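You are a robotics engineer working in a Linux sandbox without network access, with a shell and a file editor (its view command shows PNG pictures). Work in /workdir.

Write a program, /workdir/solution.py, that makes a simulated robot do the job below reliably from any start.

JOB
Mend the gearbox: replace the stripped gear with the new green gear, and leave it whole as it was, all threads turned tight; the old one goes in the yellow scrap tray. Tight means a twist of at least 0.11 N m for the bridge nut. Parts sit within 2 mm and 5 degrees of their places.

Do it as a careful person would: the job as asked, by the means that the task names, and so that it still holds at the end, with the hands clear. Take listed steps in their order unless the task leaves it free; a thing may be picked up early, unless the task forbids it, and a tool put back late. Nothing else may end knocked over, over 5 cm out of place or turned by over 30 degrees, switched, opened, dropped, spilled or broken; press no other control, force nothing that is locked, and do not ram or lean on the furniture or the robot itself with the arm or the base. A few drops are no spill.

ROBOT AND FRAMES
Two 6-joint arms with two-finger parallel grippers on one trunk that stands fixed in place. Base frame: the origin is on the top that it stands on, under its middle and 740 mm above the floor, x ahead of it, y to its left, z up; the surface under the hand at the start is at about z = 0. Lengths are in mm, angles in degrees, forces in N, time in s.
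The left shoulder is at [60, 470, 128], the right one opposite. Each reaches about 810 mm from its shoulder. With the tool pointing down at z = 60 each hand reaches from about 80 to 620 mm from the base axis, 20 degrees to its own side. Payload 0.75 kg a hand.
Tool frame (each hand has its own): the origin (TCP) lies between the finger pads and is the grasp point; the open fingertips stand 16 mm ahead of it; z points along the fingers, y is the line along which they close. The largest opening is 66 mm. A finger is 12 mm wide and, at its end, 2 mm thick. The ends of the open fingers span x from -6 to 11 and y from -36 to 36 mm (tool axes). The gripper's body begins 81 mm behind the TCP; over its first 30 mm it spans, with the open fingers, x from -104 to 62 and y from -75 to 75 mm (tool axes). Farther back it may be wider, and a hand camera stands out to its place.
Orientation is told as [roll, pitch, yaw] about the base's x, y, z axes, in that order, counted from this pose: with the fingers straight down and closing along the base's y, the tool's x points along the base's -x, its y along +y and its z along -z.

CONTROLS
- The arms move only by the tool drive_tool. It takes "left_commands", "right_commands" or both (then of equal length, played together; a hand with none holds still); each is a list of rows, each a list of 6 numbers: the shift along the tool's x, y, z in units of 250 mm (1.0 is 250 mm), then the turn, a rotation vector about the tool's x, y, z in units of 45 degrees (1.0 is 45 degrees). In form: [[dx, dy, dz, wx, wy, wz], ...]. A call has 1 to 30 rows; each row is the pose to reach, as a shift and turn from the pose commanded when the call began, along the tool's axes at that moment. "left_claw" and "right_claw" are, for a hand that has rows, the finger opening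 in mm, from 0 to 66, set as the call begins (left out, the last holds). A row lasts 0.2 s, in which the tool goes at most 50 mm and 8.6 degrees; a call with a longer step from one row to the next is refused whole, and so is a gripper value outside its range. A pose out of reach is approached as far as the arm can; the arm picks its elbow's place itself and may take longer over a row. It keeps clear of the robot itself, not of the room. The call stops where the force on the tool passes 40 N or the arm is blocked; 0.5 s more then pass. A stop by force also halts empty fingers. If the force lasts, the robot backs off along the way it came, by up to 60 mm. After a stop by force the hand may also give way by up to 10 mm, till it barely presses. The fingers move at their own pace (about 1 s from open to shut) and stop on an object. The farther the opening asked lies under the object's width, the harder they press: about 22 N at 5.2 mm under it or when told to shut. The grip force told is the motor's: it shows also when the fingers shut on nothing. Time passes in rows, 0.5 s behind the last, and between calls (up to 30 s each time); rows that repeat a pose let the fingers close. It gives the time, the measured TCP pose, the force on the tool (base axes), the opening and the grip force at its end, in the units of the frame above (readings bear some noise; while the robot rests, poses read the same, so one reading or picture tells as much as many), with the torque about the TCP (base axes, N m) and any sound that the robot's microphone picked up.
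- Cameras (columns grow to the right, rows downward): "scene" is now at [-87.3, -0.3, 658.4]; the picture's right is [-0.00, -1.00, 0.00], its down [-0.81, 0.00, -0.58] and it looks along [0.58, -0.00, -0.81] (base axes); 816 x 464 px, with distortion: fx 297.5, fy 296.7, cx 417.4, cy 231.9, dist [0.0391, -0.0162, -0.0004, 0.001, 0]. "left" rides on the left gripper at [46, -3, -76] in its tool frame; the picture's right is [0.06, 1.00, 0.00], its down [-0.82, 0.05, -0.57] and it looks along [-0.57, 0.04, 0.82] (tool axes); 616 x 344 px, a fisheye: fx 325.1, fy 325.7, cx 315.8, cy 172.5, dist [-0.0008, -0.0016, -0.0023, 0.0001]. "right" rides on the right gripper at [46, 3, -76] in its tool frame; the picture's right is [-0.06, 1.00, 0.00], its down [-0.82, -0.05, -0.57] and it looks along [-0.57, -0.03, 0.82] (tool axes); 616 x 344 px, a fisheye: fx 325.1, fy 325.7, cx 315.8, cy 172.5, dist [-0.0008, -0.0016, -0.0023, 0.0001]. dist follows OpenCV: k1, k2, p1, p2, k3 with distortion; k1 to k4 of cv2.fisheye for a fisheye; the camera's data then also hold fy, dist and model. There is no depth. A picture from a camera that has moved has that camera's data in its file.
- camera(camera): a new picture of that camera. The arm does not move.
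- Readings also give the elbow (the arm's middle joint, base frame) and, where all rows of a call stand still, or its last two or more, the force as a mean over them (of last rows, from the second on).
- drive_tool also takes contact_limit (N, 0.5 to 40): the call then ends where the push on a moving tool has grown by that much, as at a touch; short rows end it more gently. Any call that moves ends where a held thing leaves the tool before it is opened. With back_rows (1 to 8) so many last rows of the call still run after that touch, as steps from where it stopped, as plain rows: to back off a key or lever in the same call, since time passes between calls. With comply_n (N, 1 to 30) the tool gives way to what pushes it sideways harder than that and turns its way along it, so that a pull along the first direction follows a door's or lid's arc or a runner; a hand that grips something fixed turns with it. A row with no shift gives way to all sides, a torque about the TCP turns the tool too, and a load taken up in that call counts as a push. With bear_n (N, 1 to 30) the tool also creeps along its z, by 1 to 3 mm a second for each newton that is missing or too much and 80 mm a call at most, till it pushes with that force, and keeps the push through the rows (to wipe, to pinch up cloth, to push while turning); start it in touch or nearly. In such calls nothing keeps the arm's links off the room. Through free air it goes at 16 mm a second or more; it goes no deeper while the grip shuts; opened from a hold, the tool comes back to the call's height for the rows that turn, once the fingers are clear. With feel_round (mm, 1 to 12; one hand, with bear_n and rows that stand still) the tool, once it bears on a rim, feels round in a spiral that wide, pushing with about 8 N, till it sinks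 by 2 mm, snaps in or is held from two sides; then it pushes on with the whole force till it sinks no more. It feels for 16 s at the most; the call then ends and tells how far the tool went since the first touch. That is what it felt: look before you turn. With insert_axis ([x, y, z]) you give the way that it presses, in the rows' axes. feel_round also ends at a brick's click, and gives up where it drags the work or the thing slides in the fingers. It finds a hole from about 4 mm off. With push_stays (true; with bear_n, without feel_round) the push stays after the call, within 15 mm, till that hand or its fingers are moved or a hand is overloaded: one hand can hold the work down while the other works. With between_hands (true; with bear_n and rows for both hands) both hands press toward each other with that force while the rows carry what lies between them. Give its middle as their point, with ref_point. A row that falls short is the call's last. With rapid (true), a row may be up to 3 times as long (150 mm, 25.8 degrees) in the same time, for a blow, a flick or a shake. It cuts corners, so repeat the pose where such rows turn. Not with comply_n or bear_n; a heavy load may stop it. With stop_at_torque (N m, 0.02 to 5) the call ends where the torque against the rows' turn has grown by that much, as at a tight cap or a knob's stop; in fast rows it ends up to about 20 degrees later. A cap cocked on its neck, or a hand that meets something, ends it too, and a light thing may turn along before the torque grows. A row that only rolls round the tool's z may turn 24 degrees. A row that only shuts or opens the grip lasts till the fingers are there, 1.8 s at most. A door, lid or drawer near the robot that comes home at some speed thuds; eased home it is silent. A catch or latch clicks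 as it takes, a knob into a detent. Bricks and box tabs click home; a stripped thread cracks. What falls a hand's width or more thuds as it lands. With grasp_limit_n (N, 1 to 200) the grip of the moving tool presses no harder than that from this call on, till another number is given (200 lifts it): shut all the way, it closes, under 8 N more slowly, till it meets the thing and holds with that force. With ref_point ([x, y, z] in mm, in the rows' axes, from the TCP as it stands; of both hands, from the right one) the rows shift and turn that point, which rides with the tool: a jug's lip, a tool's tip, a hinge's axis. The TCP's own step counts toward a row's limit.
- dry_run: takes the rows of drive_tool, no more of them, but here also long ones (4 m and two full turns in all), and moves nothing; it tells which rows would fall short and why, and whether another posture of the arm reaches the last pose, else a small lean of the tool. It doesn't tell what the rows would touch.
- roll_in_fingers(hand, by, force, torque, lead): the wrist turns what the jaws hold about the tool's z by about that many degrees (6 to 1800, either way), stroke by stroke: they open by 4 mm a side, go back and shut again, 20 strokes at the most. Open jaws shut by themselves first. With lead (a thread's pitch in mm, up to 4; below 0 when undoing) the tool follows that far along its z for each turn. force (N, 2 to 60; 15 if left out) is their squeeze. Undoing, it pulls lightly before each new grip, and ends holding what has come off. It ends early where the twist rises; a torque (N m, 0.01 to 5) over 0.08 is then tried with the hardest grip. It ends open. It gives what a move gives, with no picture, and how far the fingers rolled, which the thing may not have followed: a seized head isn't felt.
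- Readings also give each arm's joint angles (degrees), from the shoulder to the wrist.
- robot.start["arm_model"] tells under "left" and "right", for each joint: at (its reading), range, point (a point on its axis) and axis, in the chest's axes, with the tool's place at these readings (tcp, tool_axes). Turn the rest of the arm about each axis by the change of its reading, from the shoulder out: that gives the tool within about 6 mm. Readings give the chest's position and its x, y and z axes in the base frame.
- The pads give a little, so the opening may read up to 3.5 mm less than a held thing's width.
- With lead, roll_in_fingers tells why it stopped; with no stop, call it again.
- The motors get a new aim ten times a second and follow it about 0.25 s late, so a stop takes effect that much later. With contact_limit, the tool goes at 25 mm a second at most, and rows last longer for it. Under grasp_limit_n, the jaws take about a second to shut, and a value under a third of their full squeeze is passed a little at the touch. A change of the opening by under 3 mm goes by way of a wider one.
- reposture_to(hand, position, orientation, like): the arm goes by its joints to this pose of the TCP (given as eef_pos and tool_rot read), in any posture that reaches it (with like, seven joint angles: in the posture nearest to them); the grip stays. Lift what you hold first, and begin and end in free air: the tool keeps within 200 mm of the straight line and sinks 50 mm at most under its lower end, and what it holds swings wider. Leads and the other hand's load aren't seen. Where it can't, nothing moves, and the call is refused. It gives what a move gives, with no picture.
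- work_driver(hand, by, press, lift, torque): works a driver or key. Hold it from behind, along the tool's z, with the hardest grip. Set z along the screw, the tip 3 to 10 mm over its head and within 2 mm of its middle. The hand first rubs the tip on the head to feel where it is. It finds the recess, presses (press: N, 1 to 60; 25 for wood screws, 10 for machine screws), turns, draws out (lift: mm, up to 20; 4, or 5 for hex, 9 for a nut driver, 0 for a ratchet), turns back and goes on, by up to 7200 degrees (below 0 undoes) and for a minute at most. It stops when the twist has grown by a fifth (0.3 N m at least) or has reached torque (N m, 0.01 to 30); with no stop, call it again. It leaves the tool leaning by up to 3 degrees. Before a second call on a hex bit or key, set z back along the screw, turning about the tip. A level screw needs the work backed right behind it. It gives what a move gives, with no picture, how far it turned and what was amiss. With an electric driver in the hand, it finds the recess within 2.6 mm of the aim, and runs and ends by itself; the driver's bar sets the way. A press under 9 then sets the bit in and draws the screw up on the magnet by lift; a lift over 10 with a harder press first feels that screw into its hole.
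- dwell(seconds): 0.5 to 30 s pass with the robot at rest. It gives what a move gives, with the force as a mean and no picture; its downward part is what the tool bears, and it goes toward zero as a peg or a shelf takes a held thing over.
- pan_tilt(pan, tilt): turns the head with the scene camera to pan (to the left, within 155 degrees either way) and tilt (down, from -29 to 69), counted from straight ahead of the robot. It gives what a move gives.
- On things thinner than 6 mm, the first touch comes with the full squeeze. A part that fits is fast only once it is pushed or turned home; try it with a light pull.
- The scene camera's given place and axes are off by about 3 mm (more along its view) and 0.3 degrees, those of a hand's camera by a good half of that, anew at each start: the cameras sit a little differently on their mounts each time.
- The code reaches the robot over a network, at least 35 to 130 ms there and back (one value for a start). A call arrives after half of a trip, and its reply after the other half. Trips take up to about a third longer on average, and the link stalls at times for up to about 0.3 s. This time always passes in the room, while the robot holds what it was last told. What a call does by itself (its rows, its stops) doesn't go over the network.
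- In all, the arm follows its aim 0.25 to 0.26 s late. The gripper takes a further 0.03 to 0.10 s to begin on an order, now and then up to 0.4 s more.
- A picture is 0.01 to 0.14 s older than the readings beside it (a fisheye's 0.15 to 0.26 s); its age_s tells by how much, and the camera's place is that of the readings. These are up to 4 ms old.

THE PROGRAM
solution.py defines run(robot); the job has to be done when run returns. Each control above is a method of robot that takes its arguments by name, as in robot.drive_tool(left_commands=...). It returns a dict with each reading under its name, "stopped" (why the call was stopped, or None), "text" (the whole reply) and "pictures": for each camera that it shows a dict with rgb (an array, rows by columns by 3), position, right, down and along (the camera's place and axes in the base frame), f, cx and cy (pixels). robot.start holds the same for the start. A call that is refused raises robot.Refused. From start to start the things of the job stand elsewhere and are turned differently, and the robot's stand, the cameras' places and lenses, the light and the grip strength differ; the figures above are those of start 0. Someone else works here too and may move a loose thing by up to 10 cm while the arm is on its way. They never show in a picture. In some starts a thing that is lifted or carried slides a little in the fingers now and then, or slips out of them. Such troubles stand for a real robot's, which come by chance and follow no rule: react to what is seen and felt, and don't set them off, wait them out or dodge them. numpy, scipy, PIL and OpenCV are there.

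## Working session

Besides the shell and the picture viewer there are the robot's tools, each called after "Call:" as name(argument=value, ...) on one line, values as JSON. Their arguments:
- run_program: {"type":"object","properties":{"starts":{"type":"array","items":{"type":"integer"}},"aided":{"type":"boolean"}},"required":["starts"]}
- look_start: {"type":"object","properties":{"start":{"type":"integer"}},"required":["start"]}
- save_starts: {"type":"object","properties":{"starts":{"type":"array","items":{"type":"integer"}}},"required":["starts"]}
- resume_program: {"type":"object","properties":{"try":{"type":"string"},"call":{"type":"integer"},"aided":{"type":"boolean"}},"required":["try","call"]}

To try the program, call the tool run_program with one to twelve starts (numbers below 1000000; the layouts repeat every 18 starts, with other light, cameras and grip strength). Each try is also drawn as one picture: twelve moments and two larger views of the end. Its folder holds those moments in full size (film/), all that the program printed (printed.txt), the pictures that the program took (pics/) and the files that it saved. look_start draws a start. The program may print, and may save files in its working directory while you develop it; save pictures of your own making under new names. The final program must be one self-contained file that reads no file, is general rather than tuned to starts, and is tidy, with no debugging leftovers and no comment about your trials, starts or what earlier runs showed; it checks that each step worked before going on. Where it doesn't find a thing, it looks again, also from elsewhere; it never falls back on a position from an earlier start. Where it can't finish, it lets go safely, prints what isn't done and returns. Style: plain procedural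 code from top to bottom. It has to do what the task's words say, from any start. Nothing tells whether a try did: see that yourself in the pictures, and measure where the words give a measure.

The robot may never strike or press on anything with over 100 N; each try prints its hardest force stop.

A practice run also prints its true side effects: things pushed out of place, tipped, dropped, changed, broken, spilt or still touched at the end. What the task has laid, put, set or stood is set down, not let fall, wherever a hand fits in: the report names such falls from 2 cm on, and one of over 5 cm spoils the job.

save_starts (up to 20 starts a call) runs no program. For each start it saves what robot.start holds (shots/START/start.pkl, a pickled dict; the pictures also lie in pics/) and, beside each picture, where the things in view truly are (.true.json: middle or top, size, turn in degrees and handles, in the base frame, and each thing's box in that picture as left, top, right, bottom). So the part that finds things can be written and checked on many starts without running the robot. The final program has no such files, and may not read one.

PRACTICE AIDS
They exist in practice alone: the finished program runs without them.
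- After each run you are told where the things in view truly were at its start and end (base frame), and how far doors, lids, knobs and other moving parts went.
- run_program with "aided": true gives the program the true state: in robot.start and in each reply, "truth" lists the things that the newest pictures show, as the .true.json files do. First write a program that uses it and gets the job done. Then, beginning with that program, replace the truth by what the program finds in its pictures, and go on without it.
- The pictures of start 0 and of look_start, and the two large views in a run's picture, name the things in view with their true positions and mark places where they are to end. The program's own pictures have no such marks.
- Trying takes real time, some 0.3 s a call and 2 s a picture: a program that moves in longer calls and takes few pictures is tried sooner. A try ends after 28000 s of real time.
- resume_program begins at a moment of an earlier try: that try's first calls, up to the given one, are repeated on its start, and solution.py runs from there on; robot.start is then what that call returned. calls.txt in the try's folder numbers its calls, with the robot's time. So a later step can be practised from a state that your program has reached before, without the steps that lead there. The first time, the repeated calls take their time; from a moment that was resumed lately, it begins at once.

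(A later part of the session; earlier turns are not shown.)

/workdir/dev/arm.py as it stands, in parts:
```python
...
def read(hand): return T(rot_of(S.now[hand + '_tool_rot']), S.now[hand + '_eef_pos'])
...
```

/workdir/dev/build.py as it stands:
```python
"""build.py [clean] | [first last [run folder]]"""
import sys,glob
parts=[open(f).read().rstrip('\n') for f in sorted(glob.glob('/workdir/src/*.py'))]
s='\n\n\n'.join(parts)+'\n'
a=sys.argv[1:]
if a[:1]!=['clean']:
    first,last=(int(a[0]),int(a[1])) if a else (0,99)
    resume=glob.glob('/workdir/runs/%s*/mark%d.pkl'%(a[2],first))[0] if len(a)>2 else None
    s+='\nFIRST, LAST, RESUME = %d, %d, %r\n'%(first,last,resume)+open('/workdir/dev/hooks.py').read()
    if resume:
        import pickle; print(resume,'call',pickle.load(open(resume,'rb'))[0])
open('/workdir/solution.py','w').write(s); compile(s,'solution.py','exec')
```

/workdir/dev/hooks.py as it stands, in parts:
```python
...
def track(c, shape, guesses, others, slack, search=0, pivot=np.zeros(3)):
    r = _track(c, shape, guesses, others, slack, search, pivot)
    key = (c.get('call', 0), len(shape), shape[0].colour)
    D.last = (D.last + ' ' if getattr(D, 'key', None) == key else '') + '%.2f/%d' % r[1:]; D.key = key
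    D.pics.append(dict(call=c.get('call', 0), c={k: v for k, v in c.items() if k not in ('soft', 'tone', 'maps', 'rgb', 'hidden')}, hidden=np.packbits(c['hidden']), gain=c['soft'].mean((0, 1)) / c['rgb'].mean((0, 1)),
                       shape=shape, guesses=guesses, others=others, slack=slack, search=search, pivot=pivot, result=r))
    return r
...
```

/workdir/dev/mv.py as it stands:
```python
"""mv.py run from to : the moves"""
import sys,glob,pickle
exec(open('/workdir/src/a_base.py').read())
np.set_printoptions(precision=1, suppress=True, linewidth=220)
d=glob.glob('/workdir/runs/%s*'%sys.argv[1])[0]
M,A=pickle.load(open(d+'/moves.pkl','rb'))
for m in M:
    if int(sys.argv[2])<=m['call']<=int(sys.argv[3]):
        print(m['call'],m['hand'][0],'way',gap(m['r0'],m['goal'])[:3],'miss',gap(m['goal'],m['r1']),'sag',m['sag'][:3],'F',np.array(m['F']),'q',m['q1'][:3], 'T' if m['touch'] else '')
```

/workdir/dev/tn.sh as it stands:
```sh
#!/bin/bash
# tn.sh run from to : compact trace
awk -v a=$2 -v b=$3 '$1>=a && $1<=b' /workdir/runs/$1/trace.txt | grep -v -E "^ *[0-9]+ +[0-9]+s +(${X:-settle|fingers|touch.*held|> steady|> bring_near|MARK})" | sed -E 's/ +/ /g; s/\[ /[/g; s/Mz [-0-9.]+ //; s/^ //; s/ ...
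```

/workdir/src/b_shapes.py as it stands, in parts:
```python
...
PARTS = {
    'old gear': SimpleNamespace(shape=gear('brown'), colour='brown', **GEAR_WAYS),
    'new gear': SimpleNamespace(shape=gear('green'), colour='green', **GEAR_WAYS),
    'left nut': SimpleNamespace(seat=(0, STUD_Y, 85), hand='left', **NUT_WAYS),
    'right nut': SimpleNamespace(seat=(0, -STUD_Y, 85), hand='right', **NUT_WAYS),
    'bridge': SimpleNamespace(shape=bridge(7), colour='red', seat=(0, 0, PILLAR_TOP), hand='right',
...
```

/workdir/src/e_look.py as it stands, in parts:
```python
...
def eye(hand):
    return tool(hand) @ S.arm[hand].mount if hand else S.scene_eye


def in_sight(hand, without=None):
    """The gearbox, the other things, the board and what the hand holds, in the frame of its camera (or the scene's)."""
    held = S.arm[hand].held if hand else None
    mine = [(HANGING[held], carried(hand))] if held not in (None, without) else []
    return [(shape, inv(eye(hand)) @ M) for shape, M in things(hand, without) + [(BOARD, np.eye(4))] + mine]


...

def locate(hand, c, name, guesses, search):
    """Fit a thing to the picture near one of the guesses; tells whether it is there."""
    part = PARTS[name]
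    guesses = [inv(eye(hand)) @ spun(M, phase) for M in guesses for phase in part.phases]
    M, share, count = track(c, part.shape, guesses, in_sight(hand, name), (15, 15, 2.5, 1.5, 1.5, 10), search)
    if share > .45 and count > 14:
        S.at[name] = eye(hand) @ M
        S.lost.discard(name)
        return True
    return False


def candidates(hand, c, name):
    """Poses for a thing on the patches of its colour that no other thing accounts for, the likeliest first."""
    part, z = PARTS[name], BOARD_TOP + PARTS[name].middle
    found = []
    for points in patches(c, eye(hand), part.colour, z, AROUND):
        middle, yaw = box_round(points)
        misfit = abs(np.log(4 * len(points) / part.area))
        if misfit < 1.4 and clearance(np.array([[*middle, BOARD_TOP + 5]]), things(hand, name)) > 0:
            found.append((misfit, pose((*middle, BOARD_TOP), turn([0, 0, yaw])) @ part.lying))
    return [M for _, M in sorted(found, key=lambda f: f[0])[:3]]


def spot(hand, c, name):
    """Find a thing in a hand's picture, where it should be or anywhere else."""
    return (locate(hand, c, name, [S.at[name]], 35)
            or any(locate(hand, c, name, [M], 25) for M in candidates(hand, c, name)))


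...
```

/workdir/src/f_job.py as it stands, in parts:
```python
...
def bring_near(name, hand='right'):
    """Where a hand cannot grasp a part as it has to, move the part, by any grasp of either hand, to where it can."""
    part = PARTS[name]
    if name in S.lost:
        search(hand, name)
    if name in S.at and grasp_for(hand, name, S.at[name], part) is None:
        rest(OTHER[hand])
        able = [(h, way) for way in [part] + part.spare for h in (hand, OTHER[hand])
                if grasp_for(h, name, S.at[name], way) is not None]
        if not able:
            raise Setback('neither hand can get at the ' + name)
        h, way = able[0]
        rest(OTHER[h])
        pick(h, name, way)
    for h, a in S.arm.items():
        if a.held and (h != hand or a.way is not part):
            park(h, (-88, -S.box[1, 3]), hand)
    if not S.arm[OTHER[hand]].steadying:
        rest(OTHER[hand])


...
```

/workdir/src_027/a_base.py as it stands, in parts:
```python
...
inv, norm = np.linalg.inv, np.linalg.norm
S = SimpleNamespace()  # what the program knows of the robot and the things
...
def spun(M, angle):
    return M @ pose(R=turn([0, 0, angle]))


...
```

View /workdir/pics/m.png

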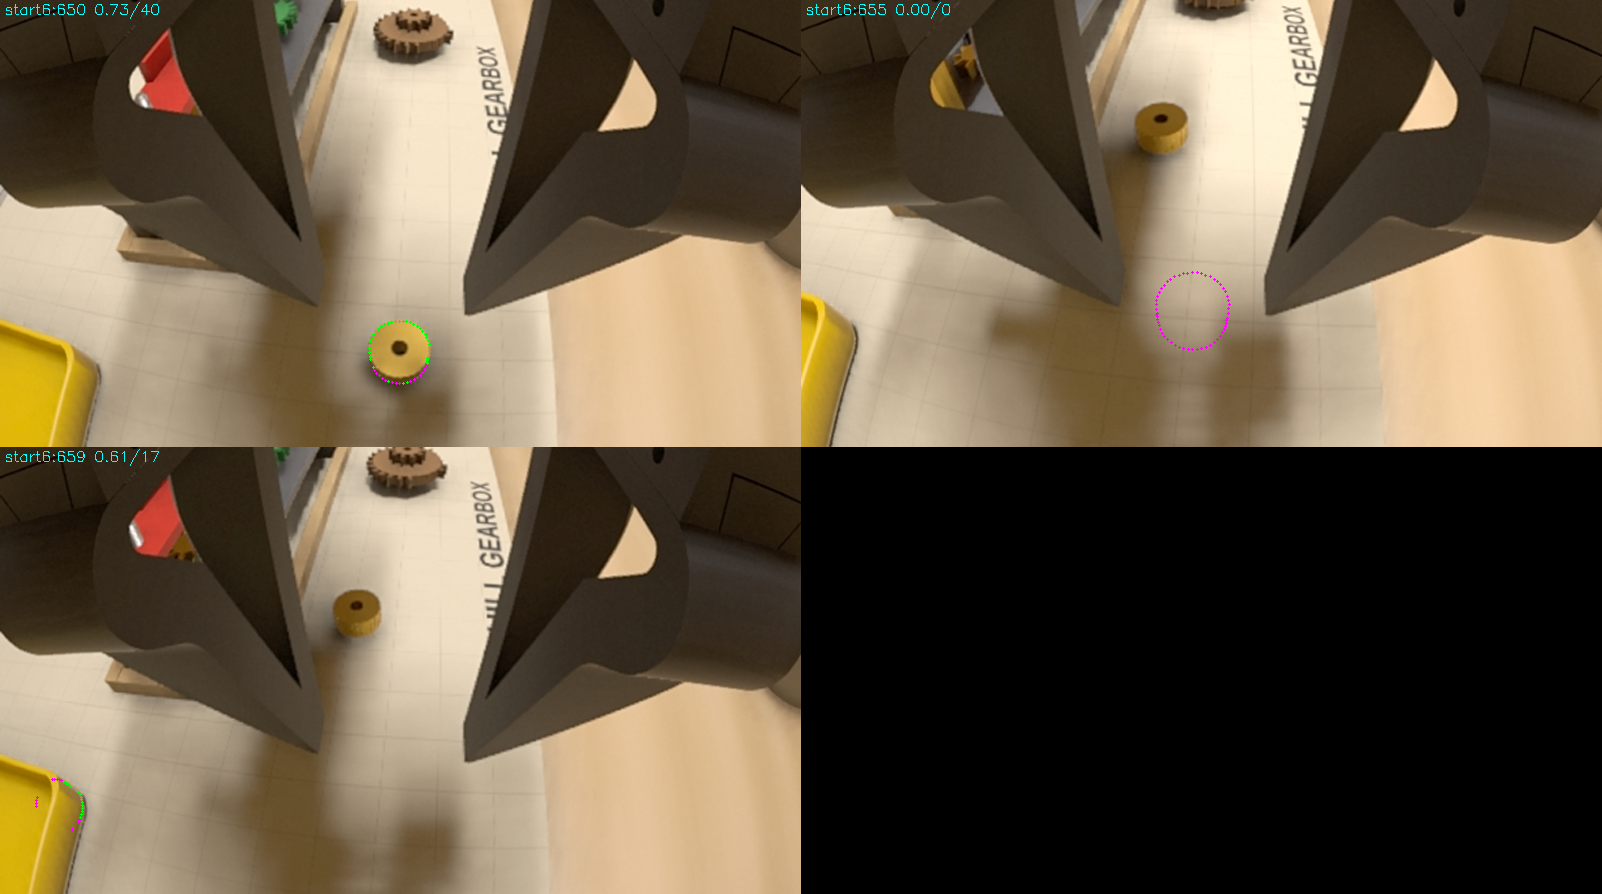

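```bash
cd /workdir && grep -h "locate .* nut" runs/02[4-7]*/trace.txt | sed -E 's/.*locate [a-z]+ ([a-z]+ nut) ([0-9.]+) -> (True|False) (.*) \[.*\]\[.*/\2 \3 \4/' | awk '{print $1, $2, $NF}' | sort | awk '{k=$1" "$2; a[k]=a[k]" "$3} END{for(k in a) print k":"a[k]}'; for n in gear bridge tray; do echo $n; grep -h "locate .*$n" runs/02[4-7]*/trace.txt | grep True | sed -E 's/.*True (.*) \[.*\]\[.*/\1/' | awk '{print $NF}' | sort -t/ -k2 -n | head -8 | tr '\n' ' '; echo; done
```

```text
8.0 True: 0.70/39 0.70/39 0.72/41 0.72/42 0.73/41 0.75/38 0.75/42 0.80/44 0.81/47 0.84/47 0.84/48 0.87/46 0.88/49 0.88/51 0.88/51 0.89/50 0.89/50 0.91/50 0.91/51 0.93/51 0.93/52 0.93/53 0.93/53 0.93/54 0.95/55 0.95/55 0.95/55 0.96/54 0.96/54 0.96/55 0.96/55 0.96/55 0.97/56 0.97/56 0.98/56 0.98/56 0.98/57
10.0 True: 0.75/36 0.91/52
35.0 False: 0.00/0 0.00/0 0.00/0 0.00/0 0.00/0 0.04/2 0.04/2
25.0 False: 0.39/7
35.0 True: 0.59/27 0.62/36 0.65/37 0.67/35 0.68/36 0.70/37 0.70/37 0.70/37 0.70/38 0.70/40 0.71/41 0.72/36 0.72/36 0.72/38 0.72/38 0.72/41 0.72/42 0.73/37 0.73/40 0.73/41 0.74/39 0.74/40 0.74/40 0.75/39 0.75/40 0.75/40 0.75/40 0.75/40 0.76/44 0.77/40 0.77/41 0.77/41 0.77/43 0.77/44 0.78/39 0.78/42 0.78/43 0.78/45 0.78/45 0.79/42 0.79/42 0.79/45 0.80/44 0.81/46 0.81/46 0.82/47 0.83/44 0.83/45 0.84/46 0.84/48 0.84/49 0.85/45 0.86/42 0.86/42 0.86/44 0.87/47 0.88/45 0.88/50 0.88/50 0.89/49 0.89/51 0.90/47 0.91/48 0.91/48 0.91/48 0.91/52 0.91/52 0.91/52 0.91/53 0.91/53 0.92/46 0.92/46 0.92/47 0.92/49 0.92/49 0.92/54 0.93/53 0.93/53 0.93/54 0.94/48 0.94/48 0.94/50 0.94/50 0.94/50 0.95/54 0.95/54 0.95/54 0.96/43 0.96/48 0.96/48 0.96/48 0.96/48 0.96/50 0.96/51 0.96/51 0.96/51 0.96/51 0.96/55 0.97/56 0.98/49 0.98/50 0.98/50 0.98/52 0.98/53 1.00/50 1.00/52
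10.0 False: 0.39/22
25.0 True: 0.61/17 0.63/31 0.79/41 0.89/48 0.90/52
15.0 True: 0.67/38 0.71/36 0.77/44 0.79/45 0.80/40 0.80/45 0.81/38 0.81/46 0.82/47 0.86/44 0.88/45 0.88/50 0.89/49 0.89/51 0.89/51 0.89/51 0.90/46 0.90/46 0.90/46 0.91/50 0.91/52 0.91/52 0.91/52 0.91/52 0.91/52 0.91/53 0.93/52 0.93/53 0.95/52 0.95/52 0.95/54 0.95/54 0.95/54 0.95/55 0.96/54 0.96/54 0.96/55 0.96/55 0.96/55 0.96/55 0.98/50 0.98/55 1.00/51 1.00/53 1.00/55 1.00/58
15.0 False: 0.00/0 0.00/0 0.00/0
gear
0.77/23 0.57/53 0.50/58 0.57/68 0.48/88 0.55/88 0.51/92 0.58/93 
bridge
0.63/72 0.62/73 0.70/80 0.71/84 0.77/85 0.84/87 0.75/88 0.99/88 
tray
0.61/64 0.70/64 0.65/67 0.61/69 0.73/69 0.66/73 0.55/77 0.58/77 
```

```bash
cd /workdir && grep -H "0.77/23" runs/02[4-7]*/trace.txt | cut -c1-200; python3 - <<'EOF'
p='/workdir/src/e_look.py'; s=open(p).read()
a=s.index('def locate'); b=s.index('def candidates')
s=s[:a]+'''def locate(hand, c, name, guesses, search):
    """Fit a thing to the picture near each of the guesses and keep the best fit; tells whether it is there."""
    part, others, most = PARTS[name], in_sight(hand, name), 24
    for G in guesses:
        turned = [inv(eye(hand)) @ spun(G, phase) for phase in part.phases]
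        M, share, count = track(c, part.shape, turned, others, (15, 15, 2.5, 1.5, 1.5, 10), search)
        if share > .45 and count > most:
            S.at[name], most = eye(hand) @ M, count
            S.lost.discard(name)
    return most > 24


'''+s[b:]
s=s.replace('''    return (locate(hand, c, name, [S.at[name]], 35)
            or any(locate(hand, c, name, [M], 25) for M in candidates(hand, c, name)))''','''    return (name not in S.lost and locate(hand, c, name, [S.at[name]], 35)
            or locate(hand, c, name, [S.at[name]] + candidates(hand, c, name), 25))''')
open(p,'w').write(s)
p='/workdir/src/f_job.py'; s=open(p).read()
s=s.replace('''        if not able:
            raise''','''        if not able:
            S.lost.add(name)
            raise''')
open(p,'w').write(s)
EOF
X="settle|fingers|touch|MARK|travel|> come_over|sight|> steady" W=150 dev/tn.sh 027_start26 530 640; X="settle|fingers|touch|MARK|travel|> come_over|sight|> steady" W=150 dev/tn.sh 027_start20 567 685
```

```text
runs/025_start7/trace.txt: 683  956s    locate left old gear 35.0 -> True 0.77/23 [ 84.6 212.7  23.8][   0.5   -0.9 -179.9]
530 STEP 7 screw_on right nut
530 > pick right right nut
535 locate right right nut 35.0 -> True 0.84/48 [-87.9 -137.9 17.9][0.3 -0.1 -0.7]
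538 locate right right nut 15.0 -> True 0.95/55 [-88.2 -138.1 18.7][0.3 -0.1 -1.7]
543 locate right right nut 8.0 -> True 0.95/55 [-87.5 -137.8 18.8][0.3 -0.1 -1. ]
545 take right right nut -> [-86.5 -138. 39.1] yaw 88.8 F[1.3 1.5 0.8] w 17.6 held [-87.5 -137.8 18.8][0.3 -0.1 -1. ]
547 TRUE bridge nut [-90, -135, 48] y107 t0
547 inspect right -> 1.00/29 1.00/29 0.00/0 1.00/29 off [-0.2 -2.2 -0.9 -2.4 -0.1 -0.1]
551 TRUE bridge nut [-5, -87, 116] y108 t3
551 inspect right -> 0.82/18 0.82/18 0.50/11 0.82/18 off [-0.2 -2. -1.3 -2.2 -0.1 -0. ]
556 TRUE bridge nut [-89, 102, 24] y76 t0; bridge nut [-1, -86, 104] y108 t3
556 inspect right -> 0.96/27 0.96/27 0.86/24 0.96/27 off [-0.3 -2.1 -0.9 -2.2 -0.1 0.1]
558 > feel_in right 95.3 6.0
559 lower right 89.3 0.0 0.0 0.0 -> 90.58 [0.3 -91.1 110.7] yaw 90.0 F[-0.3 -1.9 5. ] w 17.6 held [0.6 -89.9 90.6][-0.1 0. -0.1]
560 lower right 86.0 -> 90.58 [0.4 -91.1 110.7] yaw 90.1 F[-0.9 -1.9 11. ] w 17.6 held [0.7 -89.9 90.6][-0.1 0. 0. ]
561 let_go right 26.5 -> [0.1 -91. 109.8] yaw 90.2 F[-1.3 -3.6 -1.8] w 26.7
563 TRUE  green gear [-1, -3, 66] y-119 t0;  bridge nut [-1, -86, 96] y109 t0; 
570 stroke right right nut -1.0 20.0 -> [-0.1 -88.4 111.4] yaw -90.2 F[1. 1.6 0.2] w 17.8
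582 stroke right right nut -1.0 20.0 -> [-0.4 -89.8 110.3] yaw -90.7 F[-0.9 -2.3 0.3] w 18.9
589 stroke right right nut -1.0 20.0 -> [-0.1 -90.5 109.7] yaw -90.2 F[-0.9 -2.6 -0.2] w 17.6
598 stroke right right nut -1.0 20.0 -> [-0.8 -89.2 106.8] yaw -91.0 F[1.6 2.6 -0.8] w 18.6
607 stroke right right nut -1.0 20.0 -> [-0.8 -87.7 108. ] yaw -90.4 F[-0.2 0.9 -0.2] w 18.1
614 stroke right right nut -1.0 20.0 -> [-0.6 -89.3 108.1] yaw -90.1 F[-0.3 0. -0.1] w 17.6
620 stroke right right nut -1.0 10.5 -> [-1.1 -88.2 106.3] yaw -90.4 F[0.7 2.5 -0.9] w 18.4
628 REPLY ['stopped in row 11 (right hand): the torque grew by the amount asked; the commanded pose is now the measured one']
628 stroke right right nut -1.0 10.5 -> stopp [-0.2 -90.9 105.8] yaw 108.5 F[1.9 0.3 0. ] w 17.6
629 spin -2.5 [-0.6 -91.2 105.8] yaw 107.4 F[-1.3 -2.3 0. ] w 17.6
630 spin -2.5 [-0.5 -91. 105.7] yaw 105.4 F[1.2 1.4 4.2] w 17.6
631 spin -2.5 [-0.6 -91.1 105.8] yaw 102.7 F[-0.3 -1.5 -0.2] w 17.6
632 spin -2.5 [-0.6 -91. 105.7] yaw 100.3 F[1.4 1.2 1.9] w 17.6
633 spin -2.5 [-0.7 -91. 105.7] yaw 97.7 F[0.5 1. 0.3] w 17.6
636 STEP 8 screw_on left nut
639 > pick left left nut
567 STEP 7 screw_on right nut
567 > pick right right nut
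572 locate right right nut 35.0 -> True 0.98/52 [-106.8 -177.8 17.8][0.1 -0.2 -0.7]
575 locate right right nut 15.0 -> True 0.96/55 [-106.4 -177.9 17.9][0.1 -0.2 -1.4]
579 locate right right nut 8.0 -> True 0.98/57 [-106.4 -178.3 17.9][0.1 -0.2 -1.9]
582 take right right nut -> [-107. -179.6 37.3] yaw 87.9 F[-1.1 -1.6 0.5] w 18.9 held [-106.4 -178.3 17.9][0.1 -0.2 -1.9]
584 TRUE bridge nut [-106, -178, 49] y-175 t0
584 inspect right -> 1.00/32 1.00/32 1.00/32 1.00/32 off [-0.2 -0.9 -1.4 0.1 0.2 -0.1]
588 TRUE bridge nut [-89, 140, 24] y74 t0; bridge nut [0, -87, 115] y-173 t0
588 inspect right -> 0.96/26 0.93/25 0.44/12 1.00/26 off [-0.1 -0. -2.9 1. 0.2 -0.1]
590 TRUE bridge nut [1, -88, 104] y-173 t1
590 inspect right -> 0.96/25 0.89/24 0.96/26 0.96/25 off [-0. 0.1 -3.1 1. 0.2 -0.2]
591 > feel_in right 95.3 6.0
592 lower right 89.3 0.0 0.0 0.0 -> 95.78 [-0.1 -90.3 113.7] yaw 90.0 F[-1.2 -1.9 12.5] w 18.9 held [-0.2 -90.1 95.8][0.1 0.1 0.2]
595 lower right 89.3 0.0 1.7 0.0 -> 96.68 [1.4 -87.3 114.6] yaw 89.7 F[0.7 -0.4 12.6] w 18.9 held [1.5 -87. 96.7][0.3 -0.3 -0.1]
599 lower right 89.3 1.2 -1.4 0.0 -> 95.28 [0.1 -91.1 113.2] yaw 89.8 F[-2.8 -1.2 12.1] w 18.9 held [0. -90.8 95.3][0.3 0.2 0. ]
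602 lower right 89.3 -2.0 0.2 0.0 -> 91.78 [-1.2 -91. 109.7] yaw 89.8 F[0.2 -2.1 7.4] w 18.5 held [-1.2 -90.9 91.8][-0.3 0. 0. ]
603 lower right 86.0 -> 91.78 [-0.9 -91. 109.7] yaw 90.0 F[-4.4 -3.8 13.2] w 18.5 held [-0.9 -90.8 91.8][-0.1 0. 0.2]
604 let_go right 26.5 -> [-1.2 -91. 107.3] yaw 90.0 F[1.6 0.5 -0.2] w 26.6
607 TRUE bridge nut [-89, 140, 24] y74 t0; bridge nut [0, -89, 96] y-171 t0
614 stroke right right nut -1.0 20.0 -> [-1.6 -89.2 109.5] yaw -100.0 F[0.4 -0.5 -0.9] w 17.8
623 stroke right right nut -1.0 20.0 -> [-0.9 -88.3 110.1] yaw -100.0 F[1.8 1.4 0.1] w 18.5
630 stroke right right nut -1.0 20.0 -> [-1.1 -88.5 108.5] yaw -100.7 F[-0.7 -0.4 -0.4] w 17.4
639 stroke right right nut -1.0 20.0 -> [-0.5 -89.1 108. ] yaw -100.6 F[0.7 1.5 0.2] w 18.1
648 stroke right right nut -1.0 20.0 -> [-1.4 -90.3 106.6] yaw -100.6 F[-0.7 -2.1 -0.3] w 18.9
657 stroke right right nut -1.0 20.0 -> [-0.7 -87.9 107.8] yaw -100.2 F[-1.5 -1.4 0.4] w 17.4
665 stroke right right nut -1.0 10.5 -> [-1.2 -89.6 106.1] yaw -100.2 F[-1.2 -0.4 -0.2] w 18.1
671 REPLY ['stopped in row 11 (right hand): the torque grew by the amount asked; the commanded pose is now the measured one']
671 stroke right right nut -1.0 10.5 -> stopp [-0.1 -92.3 107.7] yaw 98.1 F[1.5 0.8 0.7] w 17.4
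672 spin -2.5 [-0.1 -92.3 107.7] yaw 97.0 F[1.5 2. 1.3] w 17.4
673 spin -2.5 [-0.2 -92.3 107.7] yaw 94.6 F[1.1 0.5 2.4] w 17.4
674 spin -2.5 [-0.2 -92.3 107.7] yaw 91.7 F[1.4 0.3 2. ] w 17.4
675 spin -2.5 [-1.4 -92.6 107.5] yaw 89.7 F[-1.4 -1. 0.7] w 17.4
676 spin -2.5 [-1.5 -92.7 107.5] yaw 87.2 F[-1.5 -0.3 0.1] w 17.8
677 spin -2.5 [-1.6 -92.8 107.5] yaw 84.8 F[-1.6 -0.5 0.3] w 17.8
680 STEP 8 screw_on left nut
683 > pick left left nut
```

```bash
cd /workdir && for r in 027_start26 027_start9; do echo == $r; grep -E "TRUE" runs/$r/trace.txt | sed -E 's/ +/ /g' | grep -E "board|tray|gearbox frame" | awk '{n=$1; s=""; while (match($0,/(cream project board|yellow scrap tray|gearbox frame) [^;]*/)) {s=s "; " substr($0,RSTART,RLENGTH); $0=substr($0,RSTART+RLENGTH)} print n, s}'; grep -E "STEP|SETBACK" runs/$r/trace.txt | sed -E 's/ +/ /g' | tr '\n' ';'; echo; done
```

```text
== 027_start26
7 ; gearbox frame [0, 0, 56] y-90 t0; cream project board [15, 0, 16] y-90 t0; yellow scrap tray [-3, 181, 29] y78 t0
107 ; gearbox frame [0, 1, 56] y-90 t0
154 ; gearbox frame [-2, 3, 56] y-90 t0; cream project board [13, 4, 16] y-90 t0; yellow scrap tray [-5, 184, 29] y78 t0
466 ; gearbox frame [-2, 4, 56] y-90 t0
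644 ; gearbox frame [-2, 3, 56] y-90 t0
780 ; gearbox frame [-2, 4, 56] y-90 t0
805 ; yellow scrap tray [-10, 184, 29] y78 t0
 1 1s STEP 0 find_things; 4 7s STEP 1 take_off left nut; 111 166s SETBACK the left nut slipped out of the fingers; 111 166s STEP 1 take_off left nut; 185 261s STEP 2 take_off right nut; 305 432s STEP 3 take_off bridge; 332 470s STEP 4 take_off old gear; 361 501s STEP 5 fit_gear new gear; 420 571s STEP 6 fit_bridge bridge; 530 680s STEP 7 screw_on right nut; 636 829s STEP 8 screw_on left nut; 772 1016s STEP 9 scrap old gear;
== 027_start9
7 ; gearbox frame [0, 0, 56] y-90 t0; cream project board [15, 0, 16] y-90 t0; yellow scrap tray [85, 215, 29] y-90 t0
105 ; gearbox frame [0, 1, 56] y-90 t0
207 ; gearbox frame [0, 0, 56] y-90 t0
454 ; gearbox frame [1, 0, 56] y-90 t0
514 ; gearbox frame [1, 1, 56] y-90 t0
589 ; gearbox frame [0, 0, 56] y-90 t0
711 ; gearbox frame [0, 1, 56] y-90 t0
736 ; yellow scrap tray [89, 214, 29] y-90 t0
 1 1s STEP 0 find_things; 4 8s STEP 1 take_off left nut; 117 178s STEP 2 take_off right nut; 218 336s STEP 3 take_off bridge; 243 373s STEP 4 take_off old gear; 265 398s STEP 5 fit_gear new gear; 302 442s STEP 6 fit_bridge bridge; 450 607s SETBACK the bridge does not go on; 450 607s STEP 6 fit_bridge bridge; 480 644s STEP 7 screw_on right nut; 581 794s STEP 8 screw_on left nut; 702 968s STEP 9 scrap old gear;
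```

```bash
cd /workdir && X="MARK" W=190 dev/tn.sh 027_start26 100 160; echo; X="MARK" W=190 dev/tn.sh 027_start26 790 812;  echo; X="MARK" W=190 dev/tn.sh 027_start9 722 740
```

```text
101 settle left 1.5 -> [0. 90.8 114.5] yaw 152.5 F[-2.2 5.3 -1.2] w 26.7
102 settle left 1.1 -> [0.1 89.3 112. ] yaw 152.5 F[0. -0.5 1.4] w 26.7
103 fingers left 0.0 -> [0.4 89.8 111.9] yaw 152.5 F[0. 0.9 -0.3] w 18.1
104 stroke left left nut 1.0 -> [0.1 88.3 112.8] yaw 92.1 F[1.2 -1.6 -0.1] w 17.6
105 fingers left 0.0 -> [0. 88.5 112.8] yaw 92.5 F[-0.2 0.5 -0.4] w 17.6
105 take left left nut -> [0. 88.5 112.8] yaw 92.5 F[-0.2 0.5 -0.4] w 17.6 held [0. 90. 90.][0. 0. -180.]
106 touch [0.1 88.6 119.7] yaw 92.4 F[-0.2 0.9 -2.5] w 17.6 held [0.1 90.2 96.9][0. -0.3 179.9]
107 TRUE   bearing bridge [-1, 1, 88] y-90 t0; bridge nut [-1, 91, 104] y72 t1; bridge nut [0, -89, 91] y-90 t0;  stripped gear [-1, -7, 66] y-90 t0; 
107 sight left -> True 0.74/67 err [5.2 3.4 2.7 0.3 1.8 1.7]
108 > set_down left
109 REPLY ['stopped in row 3 (left hand): the held thing left the tool; the commanded pose is now the measured one']
111 SETBACK the left nut slipped out of the fingers
111 STEP 1 take_off left nut
111 > look_on_seat left left nut
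115 travel left 66.0 -> [1. 89.8 141.4] yaw -89.9 F[1.2 -2.7 0.6] w 65.9
116 TRUE bearing bridge [0, 1, 88] y-90 t0; bridge nut [-1, 92, 96] y69 t22
116 locate left left nut 10.0 -> True 0.75/36 [-1.9 91.5 86.1][0. 0.1 -179.8]
116 > steady right
117 touch [2.4 -83.3 112.9] yaw 90.2 F[-0.5 0.3 -3.9] w 42.1
120 travel right 42.0 -> [1.6 -116.3 137.7] yaw 90.2 F[2.5 1.4 -0.5] w 42.1
121 TRUE bridge nut [-1, 91, 96] y71 t0
121 sight right -> True 0.84/194 err [-0.2 2.2 -3.1 -1.6 -3.8 3.1]
122 settle right 2.0 -> [0.4 -93.4 116.6] yaw 90.1 F[-1.9 -2.6 0.6] w 42.1
124 settle right 2.0 -> [0.4 -91.4 83.8] yaw 90.1 F[-0.7 -1.4 1. ] w 42.1
125 TRUE bridge nut [0, -89, 91] y-90 t0
125 sight right -> True 0.76/115 err [-2. 2.6 -1.9 -1.4 -3.6 3.3]
126 settle right 1.2 -> [0.1 -91. 80.9] yaw 90.2 F[-2.2 -1.9 2.2] w 42.1
127 touch [3.6 -86.8 73.8] yaw 89.8 F[-0.7 0.6 10.4] w 42.1
127 > unscrew left left nut
127 > come_over left 26.5
130 travel left 26.5 -> [1. 89.5 142.8] yaw -90.2 F[2.3 -4.9 1.2] w 27.0
131 sight left -> True 0.63/152 0.67/161 err [7. 3.2 1.8 0. 2. 1.4]
132 settle left 1.5 -> [0.7 91. 131.1] yaw -90.3 F[0.3 -0.6 1.4] w 27.0
133 sight left -> True 0.71/158 err [6.8 2.8 1.7 0. 2.1 1.5]
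136 settle left 1.0 -> [-0.1 89.6 128.2] yaw -90.0 F[1. -3.2 -0.6] w 27.0
138 settle left 0.9 -> [0.2 89.5 114.9] yaw -90.1 F[1.1 0.5 2.3] w 27.0
138 settle left 1.6 -> [0.2 89.5 114.9] yaw -90.1 F[1.1 0.5 2.3] w 27.0
139 settle left 1.5 -> [-0.5 90.4 112.3] yaw 153.3 F[-1. 0.9 0.9] w 27.0
139 settle left 1.1 -> [-0.5 90.4 112.3] yaw 153.3 F[-1. 0.9 0.9] w 27.0
140 fingers left 0.0 -> [-1.3 89.8 112.4] yaw 152.8 F[1.1 -1. 0.8] w 18.6
141 stroke left left nut 1.0 -> [-0.1 102.8 113.6] yaw 93.1 F[-7.8 16.4 9.5] w 17.0
142 fingers left 26.5 -> [-0.6 101.4 113.6] yaw 93.3 F[0.2 0.3 -0.8] w 27.0
144 settle left 1.6 -> [-0.3 89.7 113.8] yaw 93.3 F[0.6 -1.4 -0.9] w 27.0
148 settle left 1.5 -> [0.4 90.1 116. ] yaw 153.0 F[2.3 -3.8 -0.8] w 27.0
149 settle left 1.1 -> [0.3 89.5 112.2] yaw 153.0 F[0.9 -0.5 2.4] w 27.0
150 fingers left 0.0 -> [0.5 90.2 112.5] yaw 153.0 F[0.3 0. 0. ] w 17.8
151 stroke left left nut 1.0 -> [-1.1 89.4 113.1] yaw 92.6 F[-2.3 1.8 0. ] w 17.6
152 fingers left 0.0 -> [-1. 89.3 113.1] yaw 92.8 F[0. -1.9 -1.2] w 17.6
152 take left left nut -> [-1. 89.3 113.1] yaw 92.8 F[0. -1.9 -1.2] w 17.6 held [0. 90. 90.][0. 0. 180.]
153 touch [-1.6 89.9 115.4] yaw 92.6 F[2.1 -1.6 -3.6] w 17.6 held [-0.6 90.7 92.3][0.2 -0.5 179.8]
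154 TRUE  green gear [-139, -192, 30] y-125 t0;  bearing bridge [-2, 3, 88] y-90 t0; bridge nut [-3, 94, 99] y-149 t1; bridge nut [-2, -87, 91] y-90 t0;  stripped gear [-2, -4, 66] y-90 t0; 
154 sight left -> True 0.84/54 err [6.7 2.7 1. 0.1 1.9 1.7]
155 touch [-2. 88.6 114.4] yaw 92.6 F[0.9 -4.4 1.2] w 17.6 held [-0.9 89.3 91.2][-0.1 0.1 179.8]
156 fingers left 26.5 -> [-2. 88.6 114.3] yaw 92.6 F[2.3 -3.1 0.6] w 26.7
156 let_go left 26.5 -> [-2. 88.6 114.3] yaw 92.6 F[2.3 -3.1 0.6] w 26.7
159 settle left 1.6 -> [-1. 89.8 113.9] yaw 92.7 F[-1.1 3.2 0.4] w 26.7

794 travel left -> [1. 138.4 106.9] yaw 90.5 F[0.2 -0.6 3. ] w 46.7 held [-0.5 134. 88.5][-0.3 -0.7 -180. ]
795 TRUE stripped gear [-2, 135, 100] y-135 t1
795 locate left tray 35.0 -> True 0.73/69 [-2. 183.4 15.3][-0.7 0. -11.5]
795 > set_down left
798 travel left -> [0.3 186.3 72.3] yaw 90.5 F[-0.2 -0.1 1.7] w 46.7 held [-1.3 181.9 53.9][0.6 0.5 180. ]
799 TRUE stripped gear [-4, 182, 66] y-135 t1
799 inspect left -> 0.50/98 0.47/95 0.47/95 0.49/97 off [-1.5 -1.1 -2.1 -1. 0.2 0.5]
801 settle left 1.5 -> [0.7 186.8 53.2] yaw 90.7 F[2.7 -2.9 0.2] w 46.7 held [-0.7 182.7 34.7][-0.1 -0.5 -179.8]
802 touch [-0.1 185.8 40.5] yaw 90.5 F[-0.5 1. 6.3] w 46.7 held [-1.4 181.7 22. ][0.3 -0.2 -179.9]
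803 fingers left 59.7 -> [-0.4 185.3 40.2] yaw 90.8 F[2.1 -0.9 -0.7] w 59.7
803 let_go left 59.7 -> [-0.4 185.3 40.2] yaw 90.8 F[2.1 -0.9 -0.7] w 59.7
805 TRUE stripped gear [-9, 181, 34] y-134 t0; yellow scrap tray [-10, 184, 29] y78 t0
805 locate left old gear 35.0 -> False 0.22/58 [-1.4 181.7 22. ][0.3 -0.2 -179.9]
805 locate left old gear 25.0 -> False 0.22/58 0.14/26 [-1.4 181.7 22. ][0.3 -0.2 -179.9]
805 on_yellow left -> True
805 > clear_away
808 travel left -> [-51.1 319.3 199.5] yaw -0.1 F[0. -0.2 1.6] w 59.7

722 TRUE stripped gear [-87, 42, 51] y-104 t1
722 inspect left -> 0.65/138 0.65/138 0.67/142 0.66/139 off [-0.2 -0.7 -0.9 0.1 -0. -0.2]
727 travel left -> [84.3 177.7 108.3] yaw 89.9 F[1.2 -0.6 0.9] w 49.5 held [84. 173.4 88.8][-0.4 -1. -180. ]
728 TRUE stripped gear [80, 175, 97] y-151 t1
728 locate left tray 35.0 -> True 0.66/73 [90.5 213.1 17.5][-0.4 -0.2 -87.9]
728 > set_down left
730 travel left -> [87.5 217.8 72.4] yaw 89.9 F[1. -0.2 1.7] w 49.5 held [87.2 213.5 52.9][-0.3 -0.9 -180. ]
731 TRUE stripped gear [82, 216, 62] y-151 t1
731 inspect left -> 0.43/89 0.44/91 0.40/83 0.45/94 off [-0.2 -0.7 -0.9 0.1 -0. -0.2]
732 settle left 1.5 -> [89.6 217.3 53.8] yaw 89.7 F[0.2 0.5 2.1] w 49.5 held [89.2 213.2 34.3][0.5 0.2 179.8]
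733 touch [90.9 216. 44.2] yaw 89.9 F[0.6 0.9 6.7] w 49.5 held [90.7 211.8 24.7][0.3 -0.9 -179.9]
734 fingers left 62.5 -> [90.1 215.7 43.3] yaw 89.9 F[2.8 -2.9 1.8] w 62.4
734 let_go left 62.5 -> [90.1 215.7 43.3] yaw 89.9 F[2.8 -2.9 1.8] w 62.4
736 TRUE stripped gear [88, 214, 34] y-150 t0; yellow scrap tray [89, 214, 29] y-90 t0
736 locate left old gear 35.0 -> False 0.29/78 [90.7 211.8 24.7][0.3 -0.9 -179.9]
736 locate left old gear 25.0 -> False 0.29/78 0.14/16 [90.7 211.8 24.7][0.3 -0.9 -179.9]
736 on_yellow left -> True
736 > clear_away
739 travel left -> [-103.1 365.1 198.6] yaw -0.0 F[0.7 -1.5 1.7] w 62.5
```

```bash
cd /workdir && X="MARK" W=170 dev/tn.sh 027_start11 598 640; python3 dev/mv.py 027_start11 606 620; X="MARK|settle" W=170 dev/tn.sh 027_start11 445 480
```

```text
598 settle left 1.1 -> [0.6 90.4 107.8] yaw 85.6 F[3.3 -5.2 1. ] w 26.9
599 fingers left 0.0 -> [-1.3 90.4 108. ] yaw 85.4 F[0.8 -3.2 3.4] w 18.7
600 stroke left left nut -1.0 20.0 -> [-1.3 90.1 107.5] yaw 145.9 F[-0.5 0.2 1.2] w 18.3
601 fingers left 26.5 -> [-0.6 89.6 107.3] yaw 145.5 F[1.9 -3.7 1.1] w 26.5
603 settle left 1.6 -> [-0.9 90. 113.2] yaw 145.4 F[-0.1 -0.8 -2.2] w 26.5
605 settle left 1.5 -> [1.2 89.8 116.2] yaw 85.9 F[-1.1 2.4 0.1] w 26.5
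608 settle left 1.1 -> [-0.2 89.8 106.7] yaw 85.9 F[3.4 -6.7 0.8] w 26.5
609 fingers left 0.0 -> [-1.4 89.4 106.5] yaw 85.6 F[0.4 0.5 -0.6] w 17.6
610 stroke left left nut -1.0 10.5 -> [-1.1 89.7 105.9] yaw 146.0 F[1.3 -3.4 1.3] w 17.6
611 fingers left 26.5 -> [-1. 89.2 105.3] yaw 145.8 F[1.6 -2.4 0.8] w 26.5
613 settle left 1.6 -> [-0.5 90.9 114.1] yaw 145.7 F[-0.9 0.5 -2.3] w 26.5
614 settle left 1.5 -> [1.1 90.7 115.1] yaw 86.1 F[0.1 -0.1 -1.6] w 26.5
618 SETBACK something is in the way of the left hand
618 STEP 8 screw_on left nut
618 > steady right
618 > come_over left 26.5
622 travel left 26.5 -> [-0.4 91.8 144.4] yaw -89.9 F[-4.8 6.9 -1.6] w 26.5
623 TRUE  bridge nut [0, 91, 91] y129 t0; bridge nut [0, -89, 91] y54 t0;  
623 sight left -> True 0.70/164 err [-0.7 1.3 2.9 -1.2 -0.4 -0.9]
625 settle left 1.5 -> [0. 89.9 132. ] yaw -90.0 F[-1.1 1.5 1.2] w 26.5
626 sight left -> True 0.62/130 err [-0.9 1.3 3. -1.1 -0.3 -0.9]
628 settle left 1.0 -> [-0.4 90.4 129.4] yaw -90.1 F[-1.4 1.4 -3.1] w 26.5
631 settle left 0.9 -> [-0.2 90.1 113.5] yaw -90.1 F[2.3 -4.6 0.8] w 26.5
631 settle left 1.6 -> [-0.2 90.1 113.5] yaw -90.1 F[2.3 -4.6 0.8] w 26.5
633 settle left 1.5 -> [-0.3 91.1 113.4] yaw 86.1 F[0.9 -3.4 -0.5] w 26.5
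635 settle left 1.1 -> [0. 89.7 105.7] yaw 85.9 F[-1. 2. -0.4] w 26.5
636 fingers left 0.0 -> [-0.5 90. 105.7] yaw 85.9 F[1.3 -2.7 1.8] w 18.7
637 REPLY ['stopped in row 13 (left hand): the torque grew by the amount asked; the commanded pose is now the measured one']
637 stroke left left nut -1.0 10.5 -> stopp [0. 89.3 105.6] yaw -30.1 F[4.1 -5. 3.5] w 17.6
638 spin -2.5 [0. 89.3 105.6] yaw -30.9 F[2.6 -4.9 3.6] w 17.6
639 spin -2.5 [-0.2 89.5 105.6] yaw -33.3 F[-1.2 0. -0.4] w 17.6
640 spin -2.5 [-0.2 89.4 105.5] yaw -35.6 F[1.6 -5.5 4.7] w 17.6
606 l way [-1.2  0.2 -9.2] miss [ 1.6 -0.9  3.4 -0.2 -0.3 -0. ] sag [ -7.5  10.3 -25. ] F [ 1.9 -0.6  1.8] q [62.5 37.9 56. ] 
607 l way [-1.6  0.9 -3.4] miss [ 0.2 -1.1  1.3 -0.3  0.   0. ] sag [ -8.   10.6 -26.1] F [ 2.7 -3.3  0. ] q [62.5 37.9 56.4] 
608 l way [-0.2  1.1 -1.3] miss [-0.2 -0.2 -0.3 -0.1  0.1  0. ] sag [ -8.1  11.  -26.6] F [ 3.4 -6.7  0.8] q [62.6 37.9 56.7] 
612 l way [1.  0.8 9.7] miss [-1.1  0.9 -3.7  0.3  0.2 -0.1] sag [ -8.   11.1 -26.5] F [-2.7  4.2 -1.2] q [62.6 37.8 56.2] 
613 l way [ 1.1 -0.9  3.7] miss [-0.5  0.9 -0.9  0.3  0.1 -0.1] sag [ -7.6  10.7 -25.1] F [-0.9  0.5 -2.3] q [62.6 37.8 55.7] 
615 l way [-1.1 -0.7 -8.7] miss [ 1.8 -1.3  7.8 -0.7 -0.2  0.4] sag [ -7.5  10.4 -24.8] F [1.  0.5 9.1] q [62.4 37.7 55.8] 
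616 l way [-1.8  1.3 -7.8] miss [ 1.8 -1.4  7.8 -0.7 -0.5 -0.2] sag [ -8.1  10.9 -26.2] F [ 1.9 -3.1 13.2] q [62.5 37.5 56. ] 
617 l way [-1.8  1.4 -7.8] miss [ 1.6 -1.4  7.8 -0.7 -0.5 -0.2] sag [ -8.7  11.4 -27.6] F [ 0.9  2.  10.6] q [62.5 37.5 56. ] 
618 l way [-1.6  1.4 -7.8] miss [ 1.6 -1.4  7.8 -0.7 -0.4 -0.1] sag [ -9.3  11.9 -29. ] F [-1.8  4.5  9. ] q [62.5 37.6 56. ] 
619 l way [-0.   0.  28.8] miss [-1.7  1.9 -5.2  0.2  0.2  0. ] sag [ -7.5  10.4 -24.8] F [ 0.2  0.3 -2.2] q [62.6 36.9 52.5] 
445 fingers right 26.5 -> [0.1 -89.9 105.8] yaw -100.5 F[0.1 0.6 -0.9] w 26.5
453 fingers right 0.0 -> [1.2 -91. 107.7] yaw -161.1 F[1. 0.6 -0.5] w 18.7
454 REPLY ['stopped in row 9 (right hand): the torque grew by the amount asked; the commanded pose is now the measured one']
454 stroke right right nut -1.0 10.5 -> stopp [0.8 -90.9 107.6] yaw 112.3 F[-0.3 0.4 0.2] w 18.7
455 spin -2.5 [0.7 -91. 107.3] yaw 111.3 F[-1.3 -0.4 0. ] w 18.7
456 spin -2.5 [0.8 -91.1 107.3] yaw 108.7 F[-0.2 -0.2 0.1] w 18.7
457 spin -2.5 [0.4 -91.5 107.3] yaw 106.3 F[-0.7 0. 0.8] w 18.7
458 spin -2.5 [0.3 -91.5 107.4] yaw 103.5 F[-0.6 -1.9 -0.2] w 18.7
459 spin -2.5 [0.3 -91.3 107.3] yaw 101.0 F[0.2 -1.9 -0.4] w 18.7
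460 spin -2.5 [0.1 -91.7 107.6] yaw 98.5 F[-1.1 -1.5 -0.5] w 18.7
461 spin -2.5 [0.1 -91.5 107.5] yaw 95.9 F[0.1 0.3 1.6] w 18.7
462 spin -2.5 [0.2 -91.6 107.6] yaw 93.3 F[-0.6 -1.6 0.1] w 18.3
463 > steady left
464 touch [6.1 85.4 115.9] yaw -90.1 F[1.1 0.8 -3.3] w 41.7
467 travel left 42.0 -> [2.2 115.7 141.5] yaw -90.6 F[2.7 -2.8 -0.5] w 41.7
468 TRUE bridge nut [0, -89, 91] y59 t0
468 sight left -> True 0.89/160 err [0.8 6.6 3.5 -0.7 -1.5 0.5]
475 TRUE bridge nut [-87, 139, 24] y61 t0
475 sight left -> True 0.79/88 err [0.7 6. 3.5 -0.4 -1.6 0.3]
479 touch [2.7 89.4 74. ] yaw -89.8 F[-1.4 2.5 10.8] w 41.7
```

```bash
cd /workdir && for r in runs/0[12]*; do [ -f $r/trace.txt ] && grep -n -E "held thing left|slipped out" $r/trace.txt | sed -E 's/ +/ /g' | grep SETBACK | while read l; do n=$(echo $l | awk '{print $2}'); nm=$(echo "$l" | sed -E 's/.*SETBACK the (.*) slipped.*/\1/'); k="bridge nut"; case "$nm" in bridge) k="bearing bridge";; "old gear") k="stripped gear";; "new gear") k="green gear";; esac; echo "$(basename $r) $n $nm :: before $(awk -v n=$n '$1<=n' $r/trace.txt | grep -o "$k [^;]*" | tail -1) :: after $(awk -v n=$n '$1>n' $r/trace.txt | grep -o "$k [^;]*" | head -3 | tr '\n' ';')"; done; done | sed 's/bridge nut //g' | cut -c1-220
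```

```text
025_start5 105 left nut :: before [-1, 90, 100] y78 t0 :: after [-89, 141, 24] y62 t0;[0, -90, 91] y-90 t0;[-90, 142, 48] y71 t1;
025_start5 106 92: 106 171s SETBACK the left hand was stopped: stopped in row 2 (left hand): the held thing left the tool; the commanded pose is now the measured one :: before [-1, 90, 100] y78 t0 :: after [-89, 141, 24]
026_start26 530 bridge :: before bearing bridge [90, -23, 45] y-90 t11 :: after bearing bridge [87, -28, 45] y-89 t11;bearing bridge [86, -30, 64] y-89 t12;bearing bridge [87, -29, 67] y-89 t11;
027_start10 101 left nut :: before [0, 90, 103] y71 t0 :: after [-85, 140, 24] y70 t0;[-30, 153, 24] y80 t0;[0, -90, 91] y-90 t0;
027_start20 210 right nut :: before [0, -91, 102] y83 t0 :: after [-9, -150, 24] y94 t0;[-89, 140, 24] y74 t0;[-11, -152, 47] y94 t1;
027_start26 111 left nut :: before [0, -89, 91] y-90 t0 :: after [-1, 92, 96] y69 t22;[-1, 91, 96] y71 t0;[0, -89, 91] y-90 t0;
```

```bash
cd /workdir && python3 dev/build.py && awk 'length>120' src/*.py
```

```text
(no output)
```

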